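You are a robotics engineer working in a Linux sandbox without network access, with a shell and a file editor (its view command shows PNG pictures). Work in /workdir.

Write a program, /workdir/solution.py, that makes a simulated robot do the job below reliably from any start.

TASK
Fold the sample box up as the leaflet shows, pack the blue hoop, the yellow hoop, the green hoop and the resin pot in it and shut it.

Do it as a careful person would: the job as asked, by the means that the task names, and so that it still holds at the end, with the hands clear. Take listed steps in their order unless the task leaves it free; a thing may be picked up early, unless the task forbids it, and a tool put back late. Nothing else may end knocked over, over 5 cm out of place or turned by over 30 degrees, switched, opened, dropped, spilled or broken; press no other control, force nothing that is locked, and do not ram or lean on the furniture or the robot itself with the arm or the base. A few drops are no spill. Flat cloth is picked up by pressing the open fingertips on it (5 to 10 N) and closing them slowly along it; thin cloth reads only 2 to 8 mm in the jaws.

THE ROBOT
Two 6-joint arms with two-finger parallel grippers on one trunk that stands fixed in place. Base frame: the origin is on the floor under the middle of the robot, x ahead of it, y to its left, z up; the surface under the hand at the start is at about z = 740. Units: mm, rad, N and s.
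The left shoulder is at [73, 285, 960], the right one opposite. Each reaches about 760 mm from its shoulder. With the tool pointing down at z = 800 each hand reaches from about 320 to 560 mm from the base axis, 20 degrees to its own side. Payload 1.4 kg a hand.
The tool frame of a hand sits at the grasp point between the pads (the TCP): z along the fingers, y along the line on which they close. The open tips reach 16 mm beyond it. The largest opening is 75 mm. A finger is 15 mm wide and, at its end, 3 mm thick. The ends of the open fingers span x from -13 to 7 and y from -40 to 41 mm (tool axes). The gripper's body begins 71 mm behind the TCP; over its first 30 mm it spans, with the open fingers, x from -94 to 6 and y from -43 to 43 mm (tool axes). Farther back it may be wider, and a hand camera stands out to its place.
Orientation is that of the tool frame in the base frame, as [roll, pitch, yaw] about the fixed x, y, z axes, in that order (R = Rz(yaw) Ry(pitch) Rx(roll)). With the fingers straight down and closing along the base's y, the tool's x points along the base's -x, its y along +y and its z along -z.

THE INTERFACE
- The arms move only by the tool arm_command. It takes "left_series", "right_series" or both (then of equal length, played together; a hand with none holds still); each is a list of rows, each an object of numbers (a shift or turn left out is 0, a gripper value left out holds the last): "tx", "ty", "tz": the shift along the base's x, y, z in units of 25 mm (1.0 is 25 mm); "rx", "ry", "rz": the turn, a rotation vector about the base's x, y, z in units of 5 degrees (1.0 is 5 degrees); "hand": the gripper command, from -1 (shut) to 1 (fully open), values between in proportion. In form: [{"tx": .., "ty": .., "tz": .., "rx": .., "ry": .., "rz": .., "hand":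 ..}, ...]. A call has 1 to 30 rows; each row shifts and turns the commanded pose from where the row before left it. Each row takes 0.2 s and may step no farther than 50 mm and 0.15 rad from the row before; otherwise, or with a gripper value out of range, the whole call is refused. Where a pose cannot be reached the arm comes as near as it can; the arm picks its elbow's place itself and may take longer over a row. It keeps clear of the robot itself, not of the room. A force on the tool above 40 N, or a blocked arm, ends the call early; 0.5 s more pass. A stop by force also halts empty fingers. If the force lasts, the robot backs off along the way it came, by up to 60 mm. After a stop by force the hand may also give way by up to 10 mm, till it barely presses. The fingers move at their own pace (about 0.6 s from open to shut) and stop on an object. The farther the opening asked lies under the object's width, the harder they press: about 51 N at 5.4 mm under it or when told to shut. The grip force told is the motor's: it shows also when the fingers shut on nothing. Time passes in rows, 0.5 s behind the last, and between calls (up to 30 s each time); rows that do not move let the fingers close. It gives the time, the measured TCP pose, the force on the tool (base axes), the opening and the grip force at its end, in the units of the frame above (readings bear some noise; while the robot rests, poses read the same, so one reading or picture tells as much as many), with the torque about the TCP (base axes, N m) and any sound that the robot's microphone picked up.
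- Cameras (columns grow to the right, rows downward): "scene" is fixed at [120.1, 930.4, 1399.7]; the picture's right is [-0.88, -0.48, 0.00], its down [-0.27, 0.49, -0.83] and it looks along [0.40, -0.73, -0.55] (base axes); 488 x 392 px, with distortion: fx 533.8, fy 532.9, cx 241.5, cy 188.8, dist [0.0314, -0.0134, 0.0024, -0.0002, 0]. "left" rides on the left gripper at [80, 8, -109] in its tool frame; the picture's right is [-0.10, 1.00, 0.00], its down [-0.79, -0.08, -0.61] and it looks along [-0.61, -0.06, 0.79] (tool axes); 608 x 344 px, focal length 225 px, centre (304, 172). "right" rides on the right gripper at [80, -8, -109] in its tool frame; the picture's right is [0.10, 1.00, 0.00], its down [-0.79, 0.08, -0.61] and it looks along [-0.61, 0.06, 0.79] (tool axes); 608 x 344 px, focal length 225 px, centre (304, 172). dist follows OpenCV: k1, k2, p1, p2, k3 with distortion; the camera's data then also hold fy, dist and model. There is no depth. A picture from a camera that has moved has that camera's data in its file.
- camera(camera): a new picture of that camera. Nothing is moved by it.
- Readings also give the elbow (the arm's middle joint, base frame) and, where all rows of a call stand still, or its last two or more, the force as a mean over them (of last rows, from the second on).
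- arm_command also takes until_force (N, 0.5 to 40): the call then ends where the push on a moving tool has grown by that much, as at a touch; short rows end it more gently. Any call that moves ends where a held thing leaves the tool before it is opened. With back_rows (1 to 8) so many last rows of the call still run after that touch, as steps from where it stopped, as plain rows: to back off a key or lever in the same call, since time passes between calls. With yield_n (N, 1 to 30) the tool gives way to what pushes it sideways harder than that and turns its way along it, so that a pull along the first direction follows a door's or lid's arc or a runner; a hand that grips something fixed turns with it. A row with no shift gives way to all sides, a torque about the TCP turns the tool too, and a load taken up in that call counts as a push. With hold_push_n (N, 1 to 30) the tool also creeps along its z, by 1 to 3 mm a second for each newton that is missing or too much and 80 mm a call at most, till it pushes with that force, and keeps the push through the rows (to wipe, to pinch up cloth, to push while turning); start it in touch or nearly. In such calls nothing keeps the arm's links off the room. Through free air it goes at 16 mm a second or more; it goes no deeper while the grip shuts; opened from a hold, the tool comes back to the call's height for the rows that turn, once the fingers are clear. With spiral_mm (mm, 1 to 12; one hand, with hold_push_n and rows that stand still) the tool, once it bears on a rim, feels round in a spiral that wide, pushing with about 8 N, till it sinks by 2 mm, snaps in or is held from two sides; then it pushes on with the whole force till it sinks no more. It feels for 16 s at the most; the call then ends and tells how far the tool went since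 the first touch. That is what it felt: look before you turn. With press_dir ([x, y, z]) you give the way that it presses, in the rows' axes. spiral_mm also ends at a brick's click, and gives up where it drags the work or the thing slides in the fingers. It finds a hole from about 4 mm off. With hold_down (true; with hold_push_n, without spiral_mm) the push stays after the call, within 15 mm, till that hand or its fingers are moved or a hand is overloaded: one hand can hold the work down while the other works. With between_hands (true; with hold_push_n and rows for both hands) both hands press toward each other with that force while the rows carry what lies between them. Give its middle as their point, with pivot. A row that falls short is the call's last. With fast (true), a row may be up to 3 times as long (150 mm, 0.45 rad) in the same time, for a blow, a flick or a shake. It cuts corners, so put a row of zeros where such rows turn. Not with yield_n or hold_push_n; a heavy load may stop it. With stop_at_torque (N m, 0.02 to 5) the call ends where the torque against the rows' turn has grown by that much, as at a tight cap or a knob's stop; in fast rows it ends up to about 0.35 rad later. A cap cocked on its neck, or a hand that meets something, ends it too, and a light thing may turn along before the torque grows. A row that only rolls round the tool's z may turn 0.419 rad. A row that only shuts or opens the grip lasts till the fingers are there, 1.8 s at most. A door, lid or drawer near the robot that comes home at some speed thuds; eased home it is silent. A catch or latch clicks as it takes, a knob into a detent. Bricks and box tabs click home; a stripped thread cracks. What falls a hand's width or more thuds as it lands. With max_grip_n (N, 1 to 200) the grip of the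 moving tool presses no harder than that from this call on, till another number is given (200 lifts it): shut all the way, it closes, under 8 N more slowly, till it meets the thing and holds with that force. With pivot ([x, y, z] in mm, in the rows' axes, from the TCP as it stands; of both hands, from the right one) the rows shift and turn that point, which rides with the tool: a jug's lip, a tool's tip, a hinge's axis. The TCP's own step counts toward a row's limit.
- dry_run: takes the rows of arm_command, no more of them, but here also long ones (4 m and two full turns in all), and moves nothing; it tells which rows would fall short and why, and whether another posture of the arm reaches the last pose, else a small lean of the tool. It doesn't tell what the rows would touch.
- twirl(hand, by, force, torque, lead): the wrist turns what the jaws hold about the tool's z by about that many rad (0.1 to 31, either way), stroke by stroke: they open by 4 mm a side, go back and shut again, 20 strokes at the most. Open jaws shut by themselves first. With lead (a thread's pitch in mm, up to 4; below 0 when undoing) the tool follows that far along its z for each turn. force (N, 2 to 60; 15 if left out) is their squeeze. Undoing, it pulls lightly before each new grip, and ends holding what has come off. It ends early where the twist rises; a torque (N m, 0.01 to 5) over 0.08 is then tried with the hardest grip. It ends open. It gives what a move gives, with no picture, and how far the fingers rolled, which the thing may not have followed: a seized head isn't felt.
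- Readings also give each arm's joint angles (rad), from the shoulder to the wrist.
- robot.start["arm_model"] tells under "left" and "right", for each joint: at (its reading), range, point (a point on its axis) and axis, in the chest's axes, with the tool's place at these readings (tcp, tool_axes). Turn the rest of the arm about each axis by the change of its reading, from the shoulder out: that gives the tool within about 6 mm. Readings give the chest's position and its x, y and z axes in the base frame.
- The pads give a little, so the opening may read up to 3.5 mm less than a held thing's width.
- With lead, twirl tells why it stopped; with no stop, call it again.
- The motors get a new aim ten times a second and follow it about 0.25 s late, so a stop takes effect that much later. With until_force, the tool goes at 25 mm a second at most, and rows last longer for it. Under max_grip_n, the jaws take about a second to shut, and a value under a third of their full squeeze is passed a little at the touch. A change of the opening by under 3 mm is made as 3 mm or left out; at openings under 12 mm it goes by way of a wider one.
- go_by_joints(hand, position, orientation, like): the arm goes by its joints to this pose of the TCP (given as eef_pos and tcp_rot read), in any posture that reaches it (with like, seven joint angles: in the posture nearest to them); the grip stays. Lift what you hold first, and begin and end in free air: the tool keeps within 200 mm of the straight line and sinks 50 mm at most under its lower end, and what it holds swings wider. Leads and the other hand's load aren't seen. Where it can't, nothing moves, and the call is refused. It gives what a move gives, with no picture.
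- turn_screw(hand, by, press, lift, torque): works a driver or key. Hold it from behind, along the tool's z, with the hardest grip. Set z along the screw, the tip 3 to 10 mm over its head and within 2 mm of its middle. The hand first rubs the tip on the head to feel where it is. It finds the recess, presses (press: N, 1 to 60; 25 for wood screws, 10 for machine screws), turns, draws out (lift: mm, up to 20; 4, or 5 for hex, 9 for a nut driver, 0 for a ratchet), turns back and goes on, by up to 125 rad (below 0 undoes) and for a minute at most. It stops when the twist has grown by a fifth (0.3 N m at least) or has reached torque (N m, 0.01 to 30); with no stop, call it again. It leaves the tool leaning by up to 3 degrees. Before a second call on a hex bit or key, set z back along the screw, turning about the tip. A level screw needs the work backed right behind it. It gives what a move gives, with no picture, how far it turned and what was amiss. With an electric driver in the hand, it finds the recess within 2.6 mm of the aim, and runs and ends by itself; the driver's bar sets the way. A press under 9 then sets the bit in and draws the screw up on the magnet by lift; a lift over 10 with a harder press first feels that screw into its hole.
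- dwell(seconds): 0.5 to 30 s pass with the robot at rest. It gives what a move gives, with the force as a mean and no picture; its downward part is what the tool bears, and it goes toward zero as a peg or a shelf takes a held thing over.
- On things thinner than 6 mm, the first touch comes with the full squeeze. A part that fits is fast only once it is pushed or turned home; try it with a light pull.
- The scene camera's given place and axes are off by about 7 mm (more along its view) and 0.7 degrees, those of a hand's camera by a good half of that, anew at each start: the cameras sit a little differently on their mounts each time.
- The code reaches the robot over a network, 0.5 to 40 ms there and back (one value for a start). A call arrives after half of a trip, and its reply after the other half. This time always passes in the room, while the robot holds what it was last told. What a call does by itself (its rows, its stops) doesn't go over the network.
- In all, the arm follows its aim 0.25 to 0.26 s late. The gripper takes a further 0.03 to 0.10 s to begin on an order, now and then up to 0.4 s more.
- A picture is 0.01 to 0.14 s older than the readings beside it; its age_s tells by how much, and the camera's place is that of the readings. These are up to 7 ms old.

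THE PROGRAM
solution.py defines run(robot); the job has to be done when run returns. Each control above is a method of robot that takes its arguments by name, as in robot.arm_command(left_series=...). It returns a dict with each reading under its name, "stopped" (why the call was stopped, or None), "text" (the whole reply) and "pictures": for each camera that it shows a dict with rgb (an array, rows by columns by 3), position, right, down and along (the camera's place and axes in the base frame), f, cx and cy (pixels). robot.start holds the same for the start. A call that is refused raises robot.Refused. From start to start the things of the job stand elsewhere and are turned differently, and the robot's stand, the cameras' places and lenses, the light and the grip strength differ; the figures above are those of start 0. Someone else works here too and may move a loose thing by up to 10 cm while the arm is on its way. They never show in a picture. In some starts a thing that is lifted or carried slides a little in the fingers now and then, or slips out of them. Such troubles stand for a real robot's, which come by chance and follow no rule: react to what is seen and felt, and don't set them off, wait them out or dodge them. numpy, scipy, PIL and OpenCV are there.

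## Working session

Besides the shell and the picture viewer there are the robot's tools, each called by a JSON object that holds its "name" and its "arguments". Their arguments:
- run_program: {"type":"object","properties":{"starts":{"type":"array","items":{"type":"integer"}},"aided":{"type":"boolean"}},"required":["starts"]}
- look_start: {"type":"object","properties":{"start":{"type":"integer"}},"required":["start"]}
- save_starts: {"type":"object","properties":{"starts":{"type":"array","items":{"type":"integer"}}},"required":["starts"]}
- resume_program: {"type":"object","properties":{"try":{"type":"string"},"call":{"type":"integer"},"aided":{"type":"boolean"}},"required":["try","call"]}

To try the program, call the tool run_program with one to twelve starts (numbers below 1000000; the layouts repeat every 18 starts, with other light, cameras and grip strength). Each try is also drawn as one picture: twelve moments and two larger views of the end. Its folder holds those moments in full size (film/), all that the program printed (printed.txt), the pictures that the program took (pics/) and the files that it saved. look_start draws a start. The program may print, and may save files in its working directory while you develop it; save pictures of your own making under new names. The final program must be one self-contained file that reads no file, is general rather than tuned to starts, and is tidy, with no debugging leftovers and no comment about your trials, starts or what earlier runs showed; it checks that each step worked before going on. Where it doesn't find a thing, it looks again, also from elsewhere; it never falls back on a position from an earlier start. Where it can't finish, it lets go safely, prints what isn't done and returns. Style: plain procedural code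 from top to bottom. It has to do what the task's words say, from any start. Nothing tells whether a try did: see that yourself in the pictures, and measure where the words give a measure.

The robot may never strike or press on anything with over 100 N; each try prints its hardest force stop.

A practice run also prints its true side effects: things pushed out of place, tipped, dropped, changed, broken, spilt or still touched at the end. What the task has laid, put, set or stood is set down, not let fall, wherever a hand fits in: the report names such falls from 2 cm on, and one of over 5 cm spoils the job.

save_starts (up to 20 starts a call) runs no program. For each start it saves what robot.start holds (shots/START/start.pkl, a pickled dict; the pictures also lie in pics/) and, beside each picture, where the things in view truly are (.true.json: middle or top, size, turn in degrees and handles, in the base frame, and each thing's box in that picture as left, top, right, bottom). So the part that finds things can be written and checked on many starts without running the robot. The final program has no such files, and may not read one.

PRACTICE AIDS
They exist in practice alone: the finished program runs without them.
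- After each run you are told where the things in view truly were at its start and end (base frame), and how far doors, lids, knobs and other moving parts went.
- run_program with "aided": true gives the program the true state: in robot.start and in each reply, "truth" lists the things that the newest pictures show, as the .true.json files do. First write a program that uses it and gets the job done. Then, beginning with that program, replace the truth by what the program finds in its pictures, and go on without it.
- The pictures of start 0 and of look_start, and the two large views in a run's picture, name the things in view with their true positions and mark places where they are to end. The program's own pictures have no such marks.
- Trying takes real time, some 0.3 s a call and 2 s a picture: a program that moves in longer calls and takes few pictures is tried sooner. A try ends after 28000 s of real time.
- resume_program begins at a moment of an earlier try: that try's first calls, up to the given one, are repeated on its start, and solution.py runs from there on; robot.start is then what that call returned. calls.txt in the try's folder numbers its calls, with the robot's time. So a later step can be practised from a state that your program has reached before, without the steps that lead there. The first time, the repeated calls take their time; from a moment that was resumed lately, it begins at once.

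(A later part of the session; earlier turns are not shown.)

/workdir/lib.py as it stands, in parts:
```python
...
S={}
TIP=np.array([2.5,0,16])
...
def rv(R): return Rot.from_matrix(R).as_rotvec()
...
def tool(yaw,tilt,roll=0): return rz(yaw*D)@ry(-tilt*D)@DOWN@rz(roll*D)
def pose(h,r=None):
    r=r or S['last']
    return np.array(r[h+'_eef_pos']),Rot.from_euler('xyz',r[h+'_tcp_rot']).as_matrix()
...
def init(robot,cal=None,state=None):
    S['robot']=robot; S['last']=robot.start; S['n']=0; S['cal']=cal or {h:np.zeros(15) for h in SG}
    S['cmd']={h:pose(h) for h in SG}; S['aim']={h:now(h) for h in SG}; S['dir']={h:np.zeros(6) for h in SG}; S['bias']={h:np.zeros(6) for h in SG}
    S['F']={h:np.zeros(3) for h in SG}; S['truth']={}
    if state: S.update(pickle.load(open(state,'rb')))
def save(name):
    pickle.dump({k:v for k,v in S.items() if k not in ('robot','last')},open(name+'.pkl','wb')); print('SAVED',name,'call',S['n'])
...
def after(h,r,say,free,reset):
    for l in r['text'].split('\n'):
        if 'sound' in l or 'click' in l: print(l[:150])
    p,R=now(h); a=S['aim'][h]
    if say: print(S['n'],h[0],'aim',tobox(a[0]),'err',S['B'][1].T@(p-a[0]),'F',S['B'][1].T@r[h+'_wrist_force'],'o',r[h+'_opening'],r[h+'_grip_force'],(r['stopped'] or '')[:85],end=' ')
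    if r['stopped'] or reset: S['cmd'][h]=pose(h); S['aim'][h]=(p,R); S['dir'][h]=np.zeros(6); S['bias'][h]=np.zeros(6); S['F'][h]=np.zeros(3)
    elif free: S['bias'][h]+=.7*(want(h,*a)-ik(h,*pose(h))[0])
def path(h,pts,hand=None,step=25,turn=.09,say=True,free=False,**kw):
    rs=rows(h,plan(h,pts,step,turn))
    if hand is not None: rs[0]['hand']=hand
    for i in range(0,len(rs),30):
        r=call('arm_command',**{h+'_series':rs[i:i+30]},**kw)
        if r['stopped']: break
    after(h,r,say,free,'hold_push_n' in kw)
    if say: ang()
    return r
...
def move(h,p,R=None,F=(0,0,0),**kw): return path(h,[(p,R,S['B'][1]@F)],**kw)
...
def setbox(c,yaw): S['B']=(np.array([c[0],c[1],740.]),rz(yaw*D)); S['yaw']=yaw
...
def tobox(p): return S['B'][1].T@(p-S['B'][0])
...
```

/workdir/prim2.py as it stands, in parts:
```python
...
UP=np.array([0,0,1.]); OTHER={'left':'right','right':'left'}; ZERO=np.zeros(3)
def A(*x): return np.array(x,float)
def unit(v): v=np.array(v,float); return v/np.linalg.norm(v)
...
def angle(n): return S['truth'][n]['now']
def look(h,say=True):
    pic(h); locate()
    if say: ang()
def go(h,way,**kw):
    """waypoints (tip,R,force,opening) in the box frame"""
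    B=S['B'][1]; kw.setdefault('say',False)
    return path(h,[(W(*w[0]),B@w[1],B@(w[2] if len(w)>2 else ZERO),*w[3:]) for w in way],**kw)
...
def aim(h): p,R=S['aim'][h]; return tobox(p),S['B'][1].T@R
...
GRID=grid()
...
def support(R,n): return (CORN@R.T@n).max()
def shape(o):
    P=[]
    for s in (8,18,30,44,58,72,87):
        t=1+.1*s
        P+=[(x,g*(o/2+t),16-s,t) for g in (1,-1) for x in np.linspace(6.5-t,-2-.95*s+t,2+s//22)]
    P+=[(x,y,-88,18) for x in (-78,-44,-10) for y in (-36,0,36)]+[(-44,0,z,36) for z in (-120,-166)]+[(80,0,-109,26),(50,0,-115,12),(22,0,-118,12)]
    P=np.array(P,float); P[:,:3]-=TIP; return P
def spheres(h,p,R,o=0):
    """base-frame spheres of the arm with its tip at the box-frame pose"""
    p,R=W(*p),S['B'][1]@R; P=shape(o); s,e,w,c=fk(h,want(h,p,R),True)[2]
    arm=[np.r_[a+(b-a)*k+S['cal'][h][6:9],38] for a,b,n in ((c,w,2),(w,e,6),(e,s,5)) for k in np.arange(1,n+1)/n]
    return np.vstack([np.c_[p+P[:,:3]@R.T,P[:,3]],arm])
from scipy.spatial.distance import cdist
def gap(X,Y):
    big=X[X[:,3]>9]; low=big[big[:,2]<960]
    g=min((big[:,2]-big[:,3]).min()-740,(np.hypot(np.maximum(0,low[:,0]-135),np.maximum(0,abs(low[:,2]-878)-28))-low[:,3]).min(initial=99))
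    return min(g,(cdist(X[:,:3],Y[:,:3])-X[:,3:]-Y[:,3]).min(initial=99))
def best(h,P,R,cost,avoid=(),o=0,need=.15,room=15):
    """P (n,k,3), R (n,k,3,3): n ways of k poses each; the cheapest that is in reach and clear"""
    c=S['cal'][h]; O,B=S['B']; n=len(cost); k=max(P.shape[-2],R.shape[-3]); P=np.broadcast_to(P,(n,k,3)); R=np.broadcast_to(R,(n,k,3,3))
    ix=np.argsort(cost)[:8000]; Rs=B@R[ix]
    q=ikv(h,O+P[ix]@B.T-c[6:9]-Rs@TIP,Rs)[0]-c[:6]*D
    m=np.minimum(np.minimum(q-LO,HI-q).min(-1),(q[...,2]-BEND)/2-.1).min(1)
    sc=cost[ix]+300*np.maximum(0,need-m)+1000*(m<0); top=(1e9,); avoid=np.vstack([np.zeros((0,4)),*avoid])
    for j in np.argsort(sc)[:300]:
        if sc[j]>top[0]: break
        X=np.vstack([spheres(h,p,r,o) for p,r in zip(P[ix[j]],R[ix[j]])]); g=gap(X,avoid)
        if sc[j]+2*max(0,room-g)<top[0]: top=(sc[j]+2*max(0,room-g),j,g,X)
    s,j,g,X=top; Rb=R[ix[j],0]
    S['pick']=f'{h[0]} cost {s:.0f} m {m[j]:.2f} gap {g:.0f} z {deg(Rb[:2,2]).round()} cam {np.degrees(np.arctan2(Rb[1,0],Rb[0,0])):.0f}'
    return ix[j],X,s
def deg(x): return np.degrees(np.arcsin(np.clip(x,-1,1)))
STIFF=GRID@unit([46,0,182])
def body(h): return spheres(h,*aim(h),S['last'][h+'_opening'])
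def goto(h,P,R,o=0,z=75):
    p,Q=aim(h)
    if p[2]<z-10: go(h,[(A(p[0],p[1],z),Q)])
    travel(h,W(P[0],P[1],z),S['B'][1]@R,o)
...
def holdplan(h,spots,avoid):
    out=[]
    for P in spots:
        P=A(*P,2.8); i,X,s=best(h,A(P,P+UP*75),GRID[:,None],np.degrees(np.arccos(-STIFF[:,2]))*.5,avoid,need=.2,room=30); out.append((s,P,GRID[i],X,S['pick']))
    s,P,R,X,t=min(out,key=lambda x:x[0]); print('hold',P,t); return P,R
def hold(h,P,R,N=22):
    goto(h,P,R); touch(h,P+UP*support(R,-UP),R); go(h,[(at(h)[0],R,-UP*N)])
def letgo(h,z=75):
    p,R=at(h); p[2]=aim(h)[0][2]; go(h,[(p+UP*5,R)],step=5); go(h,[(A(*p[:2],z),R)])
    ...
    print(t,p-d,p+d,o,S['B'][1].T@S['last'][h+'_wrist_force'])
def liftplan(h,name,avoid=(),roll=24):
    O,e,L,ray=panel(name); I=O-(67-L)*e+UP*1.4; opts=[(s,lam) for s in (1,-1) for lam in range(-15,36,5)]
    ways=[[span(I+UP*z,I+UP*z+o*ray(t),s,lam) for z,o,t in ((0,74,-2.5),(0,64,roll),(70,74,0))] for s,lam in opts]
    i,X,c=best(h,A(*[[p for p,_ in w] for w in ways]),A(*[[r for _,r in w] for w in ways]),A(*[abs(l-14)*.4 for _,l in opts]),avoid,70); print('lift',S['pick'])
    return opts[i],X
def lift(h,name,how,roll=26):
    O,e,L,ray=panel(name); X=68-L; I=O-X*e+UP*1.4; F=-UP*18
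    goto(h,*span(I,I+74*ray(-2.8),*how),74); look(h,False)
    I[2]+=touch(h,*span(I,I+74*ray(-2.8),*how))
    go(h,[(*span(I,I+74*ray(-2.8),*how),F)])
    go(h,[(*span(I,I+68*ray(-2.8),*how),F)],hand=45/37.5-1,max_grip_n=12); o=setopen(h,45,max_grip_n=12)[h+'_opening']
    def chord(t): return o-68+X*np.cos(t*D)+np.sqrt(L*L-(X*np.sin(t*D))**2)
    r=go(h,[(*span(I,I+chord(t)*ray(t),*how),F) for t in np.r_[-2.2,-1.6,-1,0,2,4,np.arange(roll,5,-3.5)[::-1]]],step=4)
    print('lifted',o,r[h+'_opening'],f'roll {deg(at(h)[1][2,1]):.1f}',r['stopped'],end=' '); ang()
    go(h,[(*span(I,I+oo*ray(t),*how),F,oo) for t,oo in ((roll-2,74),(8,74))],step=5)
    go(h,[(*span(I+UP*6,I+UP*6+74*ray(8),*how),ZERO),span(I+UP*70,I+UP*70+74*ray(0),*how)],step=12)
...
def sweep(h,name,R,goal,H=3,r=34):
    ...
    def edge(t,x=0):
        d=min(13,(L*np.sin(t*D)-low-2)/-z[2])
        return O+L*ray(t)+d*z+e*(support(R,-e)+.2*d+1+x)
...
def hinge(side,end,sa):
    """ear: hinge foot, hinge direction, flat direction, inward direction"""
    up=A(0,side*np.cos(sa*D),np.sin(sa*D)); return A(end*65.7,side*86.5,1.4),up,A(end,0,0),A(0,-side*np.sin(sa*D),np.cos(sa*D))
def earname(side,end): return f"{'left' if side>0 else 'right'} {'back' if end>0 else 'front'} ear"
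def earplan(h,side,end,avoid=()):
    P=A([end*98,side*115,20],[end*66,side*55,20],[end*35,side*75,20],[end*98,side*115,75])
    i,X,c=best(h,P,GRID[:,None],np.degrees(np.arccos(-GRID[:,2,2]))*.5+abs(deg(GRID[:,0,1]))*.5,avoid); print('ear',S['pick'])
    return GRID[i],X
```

{"name": "run_program", "arguments": {"starts": [0], "aided": true}}

```text
start 0: the program ran to its end; ended at 101 s after 55 calls; force stops 0; side effects: none; picture: runs/026_start0/film.png
truly, at the start (base frame, mm): sample box middle [375.0, 17.0, 741.0], turned -80.0 degrees; blue hoop middle [428.0, -212.0, 758.0], turned 169.0 degrees; sample box inside top [377.0, 17.0, 743.0], turned -80.0 degrees; yellow hoop middle [350.0, -197.0, 758.0], turned 169.0 degrees; green hoop middle [413.0, -295.0, 758.0], turned 169.0 degrees; resin pot middle [334.0, -280.0, 759.0], turned 169.0 degrees; sample box front wall middle [283.0, 1.0, 741.0], turned to -0.0 degrees (shut 90.0, open 0.0); sample box wall top middle [256.0, -3.0, 741.0], turned to -0.0 degrees (shut 90.0, open 0.0); sample box inner wall middle [230.0, -8.0, 741.0], turned to -0.0 degrees (shut 90.0, open 0.0); sample box left front ear middle [263.0, 110.0, 741.0], turned to -0.0 degrees (shut 90.0, open 0.0); sample box right front ear middle [300.0, -108.0, 741.0], turned to -0.0 degrees (shut 90.0, open 0.0); sample board middle [381.0, -246.0, 744.0], turned 169.0 degrees; sample box left side middle [357.0, 126.0, 741.0], turned to 0.0 degrees (shut 90.0, open 0.0); sample box right side middle [394.0, -92.0, 741.0], turned to 0.0 degrees (shut 90.0, open 0.0); sample box back wall middle [467.0, 33.0, 741.0], turned to -0.0 degrees (shut 90.0, open 0.0); sample box left back ear middle [448.0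, 141.0, 741.0], turned to 0.0 degrees (shut 90.0, open 0.0)
truly, at the end (base frame, mm): sample box middle [372.0, 17.0, 742.0], turned -81.0 degrees; blue hoop middle [428.0, -212.0, 758.0], turned 169.0 degrees; sample box inside top [374.0, 17.0, 743.0], turned -81.0 degrees; yellow hoop middle [350.0, -197.0, 758.0], turned 169.0 degrees; resin pot middle [334.0, -280.0, 759.0], turned 169.0 degrees; sample box right side middle [388.0, -78.0, 764.0], turned to 67.6 degrees (shut 90.0, open 0.0); sample box left side middle [356.0, 111.0, 764.0], turned to 67.8 degrees (shut 90.0, open 0.0); sample box left front ear middle [263.0, 96.0, 764.0], turned to -1.2 degrees (shut 90.0, open 0.0); sample box front wall middle [280.0, 1.0, 742.0], turned to 0.0 degrees (shut 90.0, open 0.0); sample box right back ear middle [479.0, -63.0, 764.0], turned to -0.8 degrees (shut 90.0, open 0.0); sample box right front ear middle [294.0, -94.0, 764.0], turned to -0.8 degrees (shut 90.0, open 0.0); sample box wall top middle [253.0, -3.0, 742.0], turned to 0.0 degrees (shut 90.0, open 0.0); sample box left back ear middle [448.0, 127.0, 763.0], turned to -1.2 degrees (shut 90.0, open 0.0); sample box inner wall middle [226.0, -8.0, 742.0], turned to 0.0 degrees (shut 90.0, open 0.0); sample box back wall middle [464.0, 32.0, 742.0], turned to -0.0 degrees (shut 90.0, open 0.0); sample board middle [381.0, -246.0, 744.0], turned 169.0 degrees
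truly, parts that move: sample box front wall turns from 90 (shut) to 0 (open) degrees: -0 at the start, -0 to -0 on the way, 0 at the end; sample box wall top turns from 90 (shut) to 0 (open) degrees: -0 at the start, -0 to -0 on the way, 0 at the end; sample box inner wall turns from 90 (shut) to 0 (open) degrees: -0 at the start, -0 to -0 on the way, 0 at the end; sample box left front ear turns from 90 (shut) to 0 (open) degrees: -0 at the start, -1.3 to -0 on the way, -1.2 at the end; sample box right front ear turns from 90 (shut) to 0 (open) degrees: -0 at the start, -0.8 to -0 on the way, -0.8 at the end; sample box left side turns from 90 (shut) to 0 (open) degrees: 0 at the start, 0 to 135.5 on the way, 67.8 at the end; sample box right side turns from 90 (shut) to 0 (open) degrees: 0 at the start, 0 to 134.5 on the way, 67.6 at the end; sample box back wall turns from 90 (shut) to 0 (open) degrees: -0 at the start, -0 to -0 on the way, -0 at the end
lift l cost 0 m 0.54 gap 67 z [15. -2.] cam -179
lifted 65.6 59.8 roll 26.9 None | ls=40 375 20 741 -80 0
| ls=15 374 18 742 -80 0
sweep l cost 4 m 0.82 gap 65 z [  8. -24.] cam -178
hold [-30.  -50.    2.8] r cost 0 m 0.60 gap 31 z [-3. 15.] cam -80
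22 l aim [ 1.7 98.5 36.7] err [ 5.3 15.8 -4.3] F [ 1.  10.4  7.1] o 0.0 39.1  | ls=54 374 17 741 -80 0
23 l aim [-0.  62.9 26. ] err [ 4.4  2.6 -2. ] F [-1.4  5.6  6.6] o 0.0 39.5  | lbe=-1 lfe=-1 ls=136 374 17 741 -80 0
| lbe=-1 lfe=-1 ls=68 374 17 741 -80 0
SAVED left call 27
lift r cost 0 m 0.49 gap 67 z [15.  2.] cam 179
lifted 64.2 59.2 roll -27.1 None | lbe=-1 lfe=-1 ls=68 rs=40 375 13 741 -80 0
| lbe=-1 lfe=-1 ls=68 rs=15 372 17 742 -81 0
sweep r cost 4 m 0.65 gap 65 z [ 8. 24.] cam 178
hold [-30.   50.    2.8] l cost 0 m 0.49 gap 45 z [11. 10.] cam -140
50 r aim [  1.7 -98.5  36.7] err [ 3.9 -8.7 -0.6] F [ 0.2 -5.4  3. ] o 0.0 39.6  | lbe=-1 lfe=-1 ls=68 rs=64 372 17 741 -81 0
51 r aim [  0.  -62.9  26. ] err [ 4.  -1.5 -0.9] F [-0.8 -3.4  4.4] o 0.0 39.1  | lbe=-1 lfe=-1 ls=68 rs=134 372 17 741 -81 0
| lbe=-1 lfe=-1 ls=68 rbe=-1 rfe=-1 rs=68 372 17 741 -81 0
SAVED right call 55
```

```bash
cd /workdir
python3 - <<'E'
s=open('prim2.py').read()
s=s.replace("d=min(13,(L*np.sin(t*D)-low-2)/-z[2])","d=min(12,(L*np.sin(a0*D)-low-2.5)/-z[2])-(t>a0)")
s=s.replace("def lift(h,name,how,roll=26)","def lift(h,name,how,roll=30)").replace("avoid=(),roll=24):","avoid=(),roll=30):")
a=s.index("def earplan")
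s=s[:a]+'''def earplan(h,side,end,avoid=()):
    P=A([end*98,side*115,18],[end*66,side*55,18],[end*35,side*85,18],[end*98,side*115,75]); mid=GRID@unit([.42,0,1])
    i,X,c=best(h,P,GRID[:,None],np.degrees(np.arccos(-mid[:,2]))*.5+abs(deg(GRID[:,0,1]))*.5,avoid); print('ear',S['pick'])
    return GRID[i],X
def ear(h,side,end,R,goal=172,r=30):
    goto(h,(end*96,side*118),R); look(h,False); sa=angle('left side' if side>0 else 'right side')
    def point(b,lean,s=16):
        F0,up,d,n=hinge(side,end,lean); m=-d*np.sin(b*D)+n*np.cos(b*D)
        return F0+s*up+r*(d*np.cos(b*D)+n*np.sin(b*D))-m*(1.4+support(R,m)),R,m*[1,1,0]*(1+b/100)
    P=A(end*96,side*(86.5+47*np.cos(sa*D)+13),60)
    go(h,[(P,R),(P-UP*42,R)],free=True,step=15)
    go(h,[point(b,min(sa+b/3,82)) for b in range(0,91,15)],step=5,say=True)
    go(h,[point(b,82-(b-90)*.3) for b in np.arange(goal,100,-13)[::-1]],step=4,say=True)
    p=point(120,sa)[0]; go(h,[(point(150,sa)[0],R),(p,R),(point(90,sa)[0]+end*A(12,0,0),R),(A(end*80,side*56,75),R)],step=8)
'''
open('prim2.py','w').write(s)
E
cat > solution.py <<'E'
import sys; sys.path.insert(0,'/workdir')
from prim2 import *
def run(robot):
    init(robot,state='/workdir/runs/026_start0/right.pkl')
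    for h,g in (('right',-1),('left',1)):
        o=OTHER[h]
        plans=[earplan(h,g,end) for end in (-1,1)]
        goto(h,(0,g*150),plans[0][0],z=80)
        hold(o,*holdplan(o,[(u,-g*50) for u in (-20,20)],[X for _,X in plans]))
        for end,(R,_) in zip((-1,1),plans):
            ear(h,g,end,R); look(h)
        letgo(o); save(h)
E
```

```text
(no output)
```

{"name": "resume_program", "arguments": {"try": "026_start0", "call": 55, "aided": true}}

```text
start 0: the program crashed; ended at 123 s after 15 calls; force stops 0; side effects: sample box is still touched; picture: runs/027_start0/film.png
truly, at the start (base frame, mm): sample box middle [375.0, 17.0, 741.0], turned -80.0 degrees; blue hoop middle [428.0, -212.0, 758.0], turned 169.0 degrees; sample box inside top [377.0, 17.0, 743.0], turned -80.0 degrees; yellow hoop middle [350.0, -197.0, 758.0], turned 169.0 degrees; green hoop middle [413.0, -295.0, 758.0], turned 169.0 degrees; resin pot middle [334.0, -280.0, 759.0], turned 169.0 degrees; sample box front wall middle [283.0, 1.0, 741.0], turned to -0.0 degrees (shut 90.0, open 0.0); sample box wall top middle [256.0, -3.0, 741.0], turned to -0.0 degrees (shut 90.0, open 0.0); sample box inner wall middle [230.0, -8.0, 741.0], turned to -0.0 degrees (shut 90.0, open 0.0); sample box left front ear middle [263.0, 110.0, 741.0], turned to -0.0 degrees (shut 90.0, open 0.0); sample box right front ear middle [300.0, -108.0, 741.0], turned to -0.0 degrees (shut 90.0, open 0.0); sample board middle [381.0, -246.0, 744.0], turned 169.0 degrees; sample box left side middle [357.0, 126.0, 741.0], turned to 0.0 degrees (shut 90.0, open 0.0); sample box right side middle [394.0, -92.0, 741.0], turned to 0.0 degrees (shut 90.0, open 0.0); sample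 box back wall middle [467.0, 33.0, 741.0], turned to -0.0 degrees (shut 90.0, open 0.0); sample box left back ear middle [448.0, 141.0, 741.0], turned to 0.0 degrees (shut 90.0, open 0.0)
truly, at the end (base frame, mm): sample box middle [372.0, 17.0, 741.0], turned -81.0 degrees; blue hoop middle [428.0, -212.0, 758.0], turned 169.0 degrees; sample box inside top [374.0, 17.0, 743.0], turned -81.0 degrees; yellow hoop middle [350.0, -197.0, 758.0], turned 169.0 degrees; green hoop middle [413.0, -295.0, 758.0], turned 169.0 degrees; resin pot middle [334.0, -280.0, 759.0], turned 169.0 degrees; sample box left side middle [356.0, 111.0, 764.0], turned to 67.8 degrees (shut 90.0, open 0.0); sample box right back ear middle [479.0, -63.0, 764.0], turned to -0.8 degrees (shut 90.0, open 0.0); sample box left front ear middle [263.0, 96.0, 764.0], turned to -1.2 degrees (shut 90.0, open 0.0); sample box front wall middle [280.0, 1.0, 741.0], turned to 0.0 degrees (shut 90.0, open 0.0); sample box right side middle [388.0, -78.0, 764.0], turned to 67.6 degrees (shut 90.0, open 0.0); sample box wall top middle [253.0, -3.0, 742.0], turned to 0.0 degrees (shut 90.0, open 0.0); sample box left back ear middle [448.0, 127.0, 763.0], turned to -1.2 degrees (shut 90.0, open 0.0); sample box back wall middle [464.0, 32.0, 741.0], turned to 0.0 degrees (shut 90.0, open 0.0); sample box inner wall middle [227.0, -8.0, 742.0], turned to 0.0 degrees (shut 90.0, open 0.0); sample box right lid wing middle [570.0, -52.0, 742.0], turned to 0.0 degrees (shut 90.0, open 0.0)
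truly, parts that move: sample box front wall turns from 90 (shut) to 0 (open) degrees: -0 at the start, -0 to -0 on the way, 0 at the end; sample box wall top turns from 90 (shut) to 0 (open) degrees: -0 at the start, -0 to -0 on the way, 0 at the end; sample box inner wall turns from 90 (shut) to 0 (open) degrees: -0 at the start, -0 to -0 on the way, 0 at the end; sample box left front ear turns from 90 (shut) to 0 (open) degrees: -0 at the start, -1.3 to -0 on the way, -1.2 at the end; sample box right front ear turns from 90 (shut) to 0 (open) degrees: -0 at the start, -0.8 to 1.4 on the way, 1.4 at the end; sample box left side turns from 90 (shut) to 0 (open) degrees: 0 at the start, 0 to 135.5 on the way, 67.8 at the end; sample box right side turns from 90 (shut) to 0 (open) degrees: 0 at the start, 0 to 134.5 on the way, 67.6 at the end; sample box back wall turns from 90 (shut) to 0 (open) degrees: -0 at the start, -0 to -0 on the way, 0 at the end
ear r cost 1 m 0.72 gap 18 z [20.  0.] cam 180
ear r cost 1 m 0.51 gap 73 z [25.  0.] cam 180
hold [-20.   50.    2.8] l cost 24 m 0.74 gap 20 z [14. -5.] cam -169
64 r aim [-71.3 -59.   21.4] err [-30.1 -55.5  -1.2] F [ 3.5 -3.5 11.4] o 0.0 39.3  | lbe=-1 lfe=-1 ls=68 rfe=-1 rs=68 372 17 741 -81 0
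65 r aim [-36.4 -88.9  18.9] err [-28.6 -57.8  -5.3] F [-1.  -0.1  0.4] o 0.0 38.9  | lbe=-1 lfe=-1 ls=68 rfe=1 rs=68 372 17 741 -81 0
| lbe=-1 lfe=-1 ls=68 rfe=1 rs=68 372 17 741 -81 0
Traceback (most recent call last):
  File "solution.py", line 11, in run
    ear(h,g,end,R); look(h)
    ~~~^^^^^^^^^^^
  File "/workdir/prim2.py", line 136, in ear
    go(h,[(P,R),(P-UP*42,R)],free=True,step=15)
    ~~^^^^^^^^^^^^^^^^^^^^^^^^^^^^^^^^^^^^^^^^^
  File "/workdir/prim2.py", line 16, in go
    return path(h,[(W(*w[0]),B@w[1],B@(w[2] if len(w)>2 else ZERO),*w[3:]) for w in way],**kw)
  File "/workdir/lib.py", line 80, in path
    r=call('arm_command',**{h+'_series':rs[i:i+30]},**kw)
  File "/workdir/lib.py", line 43, in call
    r=getattr(S['robot'],name)(**kw); S['n']+=1
Refused: row 1 steps farther than a row can; nothing moved
```

```bash
cd /workdir && python3 - <<'E'
s=open('lib.py').read()
s=s.replace("""        if 'sound' in l or 'click' in l: print(l[:150])
""","""        if ':' not in l[:22] or 'sound' in l or 'click' in l:
            if l.strip() and l[:25] not in SEEN: print('TEXT',S['n'],l[:260]); SEEN.add('' if 'click' in l or 'short' in l else l[:25])
""").replace("S={}\n","S={}; SEEN=set()\n")
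open('lib.py','w').write(s)
import cv2,glob
f=sorted(glob.glob('runs/027_start0/film/*')); print(f)
cv2.imwrite('v/a.png',cv2.hconcat([cv2.imread(f[i])[:300,200:600] for i in (3,6,8,11)]))
E
```

```text
['runs/027_start0/film/00_0s.png', 'runs/027_start0/film/01_12s.png', 'runs/027_start0/film/02_17s.png', 'runs/027_start0/film/03_33s.png', 'runs/027_start0/film/04_47s.png', 'runs/027_start0/film/05_58s.png', 'runs/027_start0/film/06_64s.png', 'runs/027_start0/film/07_79s.png', 'runs/027_start0/film/08_92s.png', 'runs/027_start0/film/09_106s.png', 'runs/027_start0/film/10_112s.png', 'runs/027_start0/film/11_123s.png']
```

View /workdir/v/a.png

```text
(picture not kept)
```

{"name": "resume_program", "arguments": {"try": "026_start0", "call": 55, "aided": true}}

```text
start 0: the program crashed; ended at 123 s after 15 calls; force stops 0; side effects: sample box is still touched; picture: runs/028_start0/film.png
truly, at the start (base frame, mm): sample box middle [375.0, 17.0, 741.0], turned -80.0 degrees; blue hoop middle [428.0, -212.0, 758.0], turned 169.0 degrees; sample box inside top [377.0, 17.0, 743.0], turned -80.0 degrees; yellow hoop middle [350.0, -197.0, 758.0], turned 169.0 degrees; green hoop middle [413.0, -295.0, 758.0], turned 169.0 degrees; resin pot middle [334.0, -280.0, 759.0], turned 169.0 degrees; sample box front wall middle [283.0, 1.0, 741.0], turned to -0.0 degrees (shut 90.0, open 0.0); sample box wall top middle [256.0, -3.0, 741.0], turned to -0.0 degrees (shut 90.0, open 0.0); sample box inner wall middle [230.0, -8.0, 741.0], turned to -0.0 degrees (shut 90.0, open 0.0); sample box left front ear middle [263.0, 110.0, 741.0], turned to -0.0 degrees (shut 90.0, open 0.0); sample box right front ear middle [300.0, -108.0, 741.0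], turned to -0.0 degrees (shut 90.0, open 0.0); sample board middle [381.0, -246.0, 744.0], turned 169.0 degrees; sample box left side middle [357.0, 126.0, 741.0], turned to 0.0 degrees (shut 90.0, open 0.0); sample box right side middle [394.0, -92.0, 741.0], turned to 0.0 degrees (shut 90.0, open 0.0); sample box back wall middle [467.0, 33.0, 741.0], turned to -0.0 degrees (shut 90.0, open 0.0); sample box left back ear middle [448.0, 141.0, 741.0], turned to 0.0 degrees (shut 90.0, open 0.0)
truly, at the end (base frame, mm): sample box middle [372.0, 17.0, 741.0], turned -81.0 degrees; blue hoop middle [428.0, -212.0, 758.0], turned 169.0 degrees; sample box inside top [374.0, 17.0, 743.0], turned -81.0 degrees; yellow hoop middle [350.0, -197.0, 758.0], turned 169.0 degrees; resin pot middle [334.0, -280.0, 759.0], turned 169.0 degrees; sample box left side middle [356.0, 111.0, 764.0], turned to 67.8 degrees (shut 90.0, open 0.0); sample box right back ear middle [479.0, -63.0, 764.0], turned to -0.8 degrees (shut 90.0, open 0.0); sample box left front ear middle [263.0, 96.0, 764.0], turned to -1.2 degrees (shut 90.0, open 0.0); sample box front wall middle [280.0, 1.0, 741.0], turned to 0.0 degrees (shut 90.0, open 0.0); sample box right side middle [388.0, -78.0, 764.0], turned to 67.6 degrees (shut 90.0, open 0.0); sample box wall top middle [253.0, -3.0, 742.0], turned to 0.0 degrees (shut 90.0, open 0.0); sample box left back ear middle [448.0, 127.0, 763.0], turned to -1.2 degrees (shut 90.0, open 0.0); sample box back wall middle [464.0, 32.0, 741.0], turned to 0.0 degrees (shut 90.0, open 0.0); sample box right lid wing middle [570.0, -52.0, 742.0], turned to 0.0 degrees (shut 90.0, open 0.0); sample box inner wall middle [227.0, -8.0, 742.0], turned to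 0.0 degrees (shut 90.0, open 0.0); sample board middle [381.0, -246.0, 744.0], turned 169.0 degrees
truly, parts that move: sample box front wall turns from 90 (shut) to 0 (open) degrees: -0 at the start, -0 to -0 on the way, 0 at the end; sample box wall top turns from 90 (shut) to 0 (open) degrees: -0 at the start, -0 to -0 on the way, 0 at the end; sample box inner wall turns from 90 (shut) to 0 (open) degrees: -0 at the start, -0 to -0 on the way, 0 at the end; sample box left front ear turns from 90 (shut) to 0 (open) degrees: -0 at the start, -1.2 to -0 on the way, -1.2 at the end; sample box right front ear turns from 90 (shut) to 0 (open) degrees: -0 at the start, -0.8 to 3 on the way, 3 at the end; sample box left side turns from 90 (shut) to 0 (open) degrees: 0 at the start, 0 to 67.8 on the way, 67.8 at the end; sample box right side turns from 90 (shut) to 0 (open) degrees: 0 at the start, 0 to 68.9 on the way, 67.6 at the end; sample box back wall turns from 90 (shut) to 0 (open) degrees: -0 at the start, -0 to -0 on the way, 0 at the end
ear r cost 1 m 0.72 gap 18 z [20.  0.] cam 180
ear r cost 1 m 0.51 gap 73 z [25.  0.] cam 180
TEXT 56 right joints allow a turn about the tool's z of: [1.745, -1.222]
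hold [-20.   50.    2.8] l cost 24 m 0.74 gap 20 z [14. -5.] cam -169
TEXT 57 left joints allow a turn about the tool's z of: [3.142, -1.047]
TEXT 59 stopped in row 5 (left hand): the force on the tool changed by as much as was asked; the commanded pose now lies on the row's line, as far along as the tool got
TEXT 64 right hand out of reach, approached as far as the arm can: row 4 (row 4: the arm would meet the robot's body; short by 4.0 mm and 0.0 rad)
64 r aim [-71.3 -59.   21.4] err [-33.1 -51.3  -3.8] F [10.4 -7.1 24.3] o 0.0 39.1  | lbe=-1 lfe=-1 ls=68 rfe=3 rs=69 372 17 741 -81 0
65 r aim [-36.4 -88.9  18.9] err [-25.3 -54.3  -9.9] F [-0.9  0.3  1.7] o 0.0 39.8  | lbe=-1 lfe=-1 ls=68 rfe=1 rs=68 372 17 741 -81 0
TEXT 66 right hand out of reach, approached as far as the arm can: row 8 (row 8: the arm would meet the robot's body; short by 7.0 mm and 0.0 rad)
| lbe=-1 lfe=-1 ls=68 rfe=3 rs=68 372 17 741 -81 0
Traceback (most recent call last):
  File "solution.py", line 11, in run
    ear(h,g,end,R); look(h)
    ~~~^^^^^^^^^^^
  File "/workdir/prim2.py", line 136, in ear
    go(h,[(P,R),(P-UP*42,R)],free=True,step=15)
    ~~^^^^^^^^^^^^^^^^^^^^^^^^^^^^^^^^^^^^^^^^^
  File "/workdir/prim2.py", line 16, in go
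    return path(h,[(W(*w[0]),B@w[1],B@(w[2] if len(w)>2 else ZERO),*w[3:]) for w in way],**kw)
  File "/workdir/lib.py", line 81, in path
    r=call('arm_command',**{h+'_series':rs[i:i+30]},**kw)
  File "/workdir/lib.py", line 43, in call
    r=getattr(S['robot'],name)(**kw); S['n']+=1
Refused: row 1 steps farther than a row can; nothing moved
```

```bash
cd /workdir
cat > solution.py <<'E'
import sys; sys.path.insert(0,'/workdir')
from prim2 import *
import re
def probe(robot,h,p,R,d,n=28,show=False):
    P,Q=pose(h); p=np.array(p,float)-R@TIP
    rows=[dict(zip(['tx','ty','tz','rx','ry','rz'],map(float,np.r_[(p-P)/25,rv(R@Q.T)/D/5])))]+[dict(zip(['tx','ty','tz'],map(float,np.array(d)/25)))]*n
    r=robot.dry_run(**{h+'_series':rows}); t=r['text']
    if show: print(r.keys(),t[:500])
    m=re.search(r'row (\d+): ([a-z \']+)',t)
    if not m: return None,t[:40]
    return p+R@TIP+np.array(d)*(int(m[1])-1.5),m[2][-12:]
def run(robot):
    init(robot); setbox([0,0],0); S['B'][0][2]=0
    move('right',np.array([250,-380,980]),tool(0,0),say=False); move('left',np.array([380,150,850]),tool(0,0),say=False)
    first=True
    for yaw,tilt,roll in ((0,0,0),(0,20,0),(0,40,0),(0,0,90),(0,30,90),(-40,30,0)):
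        for y,z in ((0,745),(0,780),(0,830),(120,745),(120,800),(250,745),(250,800)):
            R=tool(yaw,tilt,roll); p,why=probe(robot,'left',(340,y,z),R,(-8,0,0),show=first); first=False
            if p is None: print('-',end=' '); continue
            X=spheres('left',p,R); X=X[(X[:,3]>9)&(X[:,2]<1000)]; k=np.argmin(X[:,0]-X[:,3])
            print(f'{p[0]:.0f}{why[-4:]}',X[k].round().astype(int),end=' ')
        print()
    move('left',np.array([380,50,800]),tool(0,10),say=False); move('right',np.array([380,-230,800]),tool(0,10),say=False)
    for yaw,tilt,roll,x in ((0,10,0,380),(0,10,0,300),(0,10,0,460),(90,25,90,380),(45,30,45,380),(45,30,0,380),(0,10,60,380),(0,10,-60,380)):
        R=tool(yaw,tilt,roll); p,why=probe(robot,'right',(x,-200,790),R,(0,8,0))
        print(yaw,tilt,roll,p,why,None if p is None else round(gap(spheres('right',p,R),body('left'))))
E
```

```text
(no output)
```

{"name": "run_program", "arguments": {"starts": [0], "aided": true}}

```text
start 0: the program ran to its end; ended at 9 s after 54 calls; force stops 0; side effects: none; picture: runs/029_start0/film.png
truly, at the start (base frame, mm): sample box middle [375.0, 17.0, 741.0], turned -80.0 degrees; blue hoop middle [428.0, -212.0, 758.0], turned 169.0 degrees; sample box inside top [377.0, 17.0, 743.0], turned -80.0 degrees; yellow hoop middle [350.0, -197.0, 758.0], turned 169.0 degrees; green hoop middle [413.0, -295.0, 758.0], turned 169.0 degrees; resin pot middle [334.0, -280.0, 759.0], turned 169.0 degrees; sample box front wall middle [283.0, 1.0, 741.0], turned to -0.0 degrees (shut 90.0, open 0.0); sample box wall top middle [256.0, -3.0, 741.0], turned to -0.0 degrees (shut 90.0, open 0.0); sample box inner wall middle [230.0, -8.0, 741.0], turned to -0.0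 degrees (shut 90.0, open 0.0); sample box left front ear middle [263.0, 110.0, 741.0], turned to -0.0 degrees (shut 90.0, open 0.0); sample box right front ear middle [300.0, -108.0, 741.0], turned to -0.0 degrees (shut 90.0, open 0.0); sample board middle [381.0, -246.0, 744.0], turned 169.0 degrees; sample box left side middle [357.0, 126.0, 741.0], turned to 0.0 degrees (shut 90.0, open 0.0); sample box right side middle [394.0, -92.0, 741.0], turned to 0.0 degrees (shut 90.0, open 0.0); sample box back wall middle [467.0, 33.0, 741.0], turned to -0.0 degrees (shut 90.0, open 0.0); sample box left back ear middle [448.0, 141.0, 741.0], turned to 0.0 degrees (shut 90.0, open 0.0)
truly, at the end (base frame, mm): sample box middle [375.0, 17.0, 741.0], turned -80.0 degrees; blue hoop middle [428.0, -212.0, 758.0], turned 169.0 degrees; sample box inside top [377.0, 17.0, 743.0], turned -80.0 degrees; yellow hoop middle [350.0, -197.0, 758.0], turned 169.0 degrees; green hoop middle [413.0, -295.0, 758.0], turned 169.0 degrees; resin pot middle [334.0, -280.0, 759.0], turned 169.0 degrees; sample board middle [381.0, -246.0, 744.0], turned 169.0 degrees; sample box left side middle [357.0, 126.0, 741.0], turned to 0.0 degrees (shut 90.0, open 0.0); sample box back wall middle [467.0, 33.0, 741.0], turned to -0.0 degrees (shut 90.0, open 0.0); sample box front wall middle [283.0, 1.0, 741.0], turned to -0.0 degrees (shut 90.0, open 0.0); sample box left back ear middle [448.0, 141.0, 741.0], turned to 0.0 degrees (shut 90.0, open 0.0); sample box left front ear middle [263.0, 110.0, 741.0], turned to -0.0 degrees (shut 90.0, open 0.0); sample box wall top middle [256.0, -3.0, 741.0], turned to -0.0 degrees (shut 90.0, open 0.0); sample box right side middle [394.0, -92.0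, 741.0], turned to 0.0 degrees (shut 90.0, open 0.0); sample box right front ear middle [300.0, -108.0, 741.0], turned to -0.0 degrees (shut 90.0, open 0.0); sample box inner wall middle [230.0, -8.0, 741.0], turned to -0.0 degrees (shut 90.0, open 0.0)
truly, parts that move: sample box front wall turns from 90 (shut) to 0 (open) degrees: -0 at the start, -0 to -0 on the way, -0 at the end; sample box wall top turns from 90 (shut) to 0 (open) degrees: -0 at the start, -0 to -0 on the way, -0 at the end; sample box inner wall turns from 90 (shut) to 0 (open) degrees: -0 at the start, -0 to -0 on the way, -0 at the end; sample box left front ear turns from 90 (shut) to 0 (open) degrees: -0 at the start, -0 to -0 on the way, -0 at the end; sample box right front ear turns from 90 (shut) to 0 (open) degrees: -0 at the start, -0 to -0 on the way, -0 at the end; sample box left side turns from 90 (shut) to 0 (open) degrees: 0 at the start, 0 to 0 on the way, 0 at the end; sample box right side turns from 90 (shut) to 0 (open) degrees: 0 at the start, 0 to 0 on the way, 0 at the end; sample box back wall turns from 90 (shut) to 0 (open) degrees: -0 at the start, -0 to -0 on the way, -0 at the end
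TEXT 1 right joints allow a turn about the tool's z of: [2.618, -1.745]
TEXT 2 left joints allow a turn about the tool's z of: [2.443, -1.745]
dict_keys(['stopped', 'text', 'left hand would fall short', 'truth', 'pictures']) left hand would fall short: row 24, 25, 26, 27, 28, 29 (row 24: the arm would meet the robot's body; short by 10.0 mm and 0.0 rad; no clear posture reaches the last pose from here)
160body [ 69 282 960  38] 160body [ 69 282 960  38] 160body [ 69 282 960  38] 160body [ 73 284 960  38] 160body [ 73 284 960  38] 192body [ 79 295 960  38] 208body [ 79 295 960  38] 
296body [ 72 284 960  38] 192body [ 67 281 960  38] 176body [ 66 281 960  38] 296body [ 75 287 960  38] 184body [ 70 283 960  38] 296body [ 79 296 960  38] 232body [ 79 294 960  38] 
320body [ 70 283 960  38] 328body [ 71 283 960  38] 192body [ 63 280 960  38] 320body [ 74 286 960  38] 328body [ 74 286 960  38] 320body [ 79 295 960  38] 328body [ 79 295 960  38] 
224body [ 69 282 960  38] 224body [ 69 282 960  38] 200body [ 67 281 960  38] 224body [ 72 284 960  38] 216body [ 71 284 960  38] 224body [ 77 290 960  38] 216body [ 77 289 960  38] 
256body [ 66 281 960  38] 256body [ 66 281 960  38] 248body [ 65 281 960  38] 256body [ 68 282 960  38] 256body [ 68 282 960  38] 256body [ 75 286 960  38] 256body [ 75 286 960  38] 
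272body [ 71 283 960  38] 272body [ 71 283 960  38] 208body [ 68 281 960  38] 272body [ 75 287 960  38] 224body [ 73 285 960  38] 272body [ 80 298 960  38] 224body [ 80 297 960  38] 
0 10 0 [380. -92. 790.] he other arm 32
0 10 0 [300. -60. 790.] he other arm 4
0 10 0 [460. -60. 790.] he other arm 2
90 25 90 [380.   4. 790.] he other arm -17
45 30 45 [380. -12. 790.] he other arm -2
45 30 0 [380. -28. 790.] he other arm -18
0 10 60 [380. -52. 790.] he other arm 0
0 10 -60 [ 380. -124.  790.] he other arm 12
```

```bash
cd /workdir
python3 - <<'E'
s=open('prim2.py').read()
a=s.index("def gap("); b=s.index("def best(")
s=s[:a]+'''def gap(X,Y):
    big=X[X[:,3]>9]
    g=min((big[:,2]-big[:,3]).min()-740,(np.hypot(np.maximum(0,X[:,0]-156),np.maximum(0,X[:,2]-850))-X[:,3]).min())
    return min(g,(cdist(X[:,:3],Y[:,:3])-X[:,3:]-Y[:,3]).min(initial=99))
'''+s[b:]
s=s.replace("(80,0,-109,26)","(80,0,-109,22)")
s+='''def slide(h,to):
    """drag the box to the base-frame place"""
    d=np.r_[tobox(np.r_[to,740])[:2],0]; P=A(0,0,2.8)
    i,X,c=best(h,A(P,P+d,P+UP*75),GRID[:,None],np.degrees(np.arccos(-STIFF[:,2]))*.5,[body(OTHER[h])],need=.2); R=GRID[i]; print('slide',S['pick'])
    hold(h,P,R,10); p=aim(h)[0]; F=-UP*10+unit(d)*3.3
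    go(h,[(p,R,F),(p+d,R,F),(p+d,R,-UP*10)],step=8,say=True); letgo(h); look(h)
'''
open('prim2.py','w').write(s)
s=open('lib.py').read()
s=s.replace("    if r['stopped'] or reset:","    if r['stopped'] or reset or h+' hand out of reach' in r['text']:")
s=s.replace("        if r['stopped']: break\n    after(h,r,say,free,'hold","        if r['stopped'] or 'out of reach' in r['text']: break\n    after(h,r,say,free,'hold")
s=s.replace("SEEN=set()","SEEN={'right joints allow a turn','left joints allow a turn '}").replace("SEEN.add('' if 'click' in l or 'short' in l else l[:25])","SEEN.add('' if 'click' in l or 'short' in l else l[:25])").replace("if l.strip() and l[:25] not in SEEN:","if l.strip() and l[:25] not in SEEN and 'as was asked' not in l:")
open('lib.py','w').write(s)
E
cat > solution.py <<'E'
import sys; sys.path.insert(0,'/workdir')
from prim2 import *
def run(robot):
    init(robot,state='/workdir/runs/026_start0/right.pkl')
    goto('right',(0,-190),aim('right')[1],z=120)
    slide('left',(410,60))
    for h,g in (('right',-1),('left',1)):
        o=OTHER[h]
        plans=[earplan(h,g,end) for end in (-1,1)]
        goto(h,(0,g*150),plans[0][0],z=80)
        hold(o,*holdplan(o,[(u,-g*50) for u in (-20,20)],[X for _,X in plans]))
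        for end,(R,_) in zip((-1,1),plans):
            ear(h,g,end,R); look(h)
        letgo(o); save(h)
E
```

```text
(no output)
```

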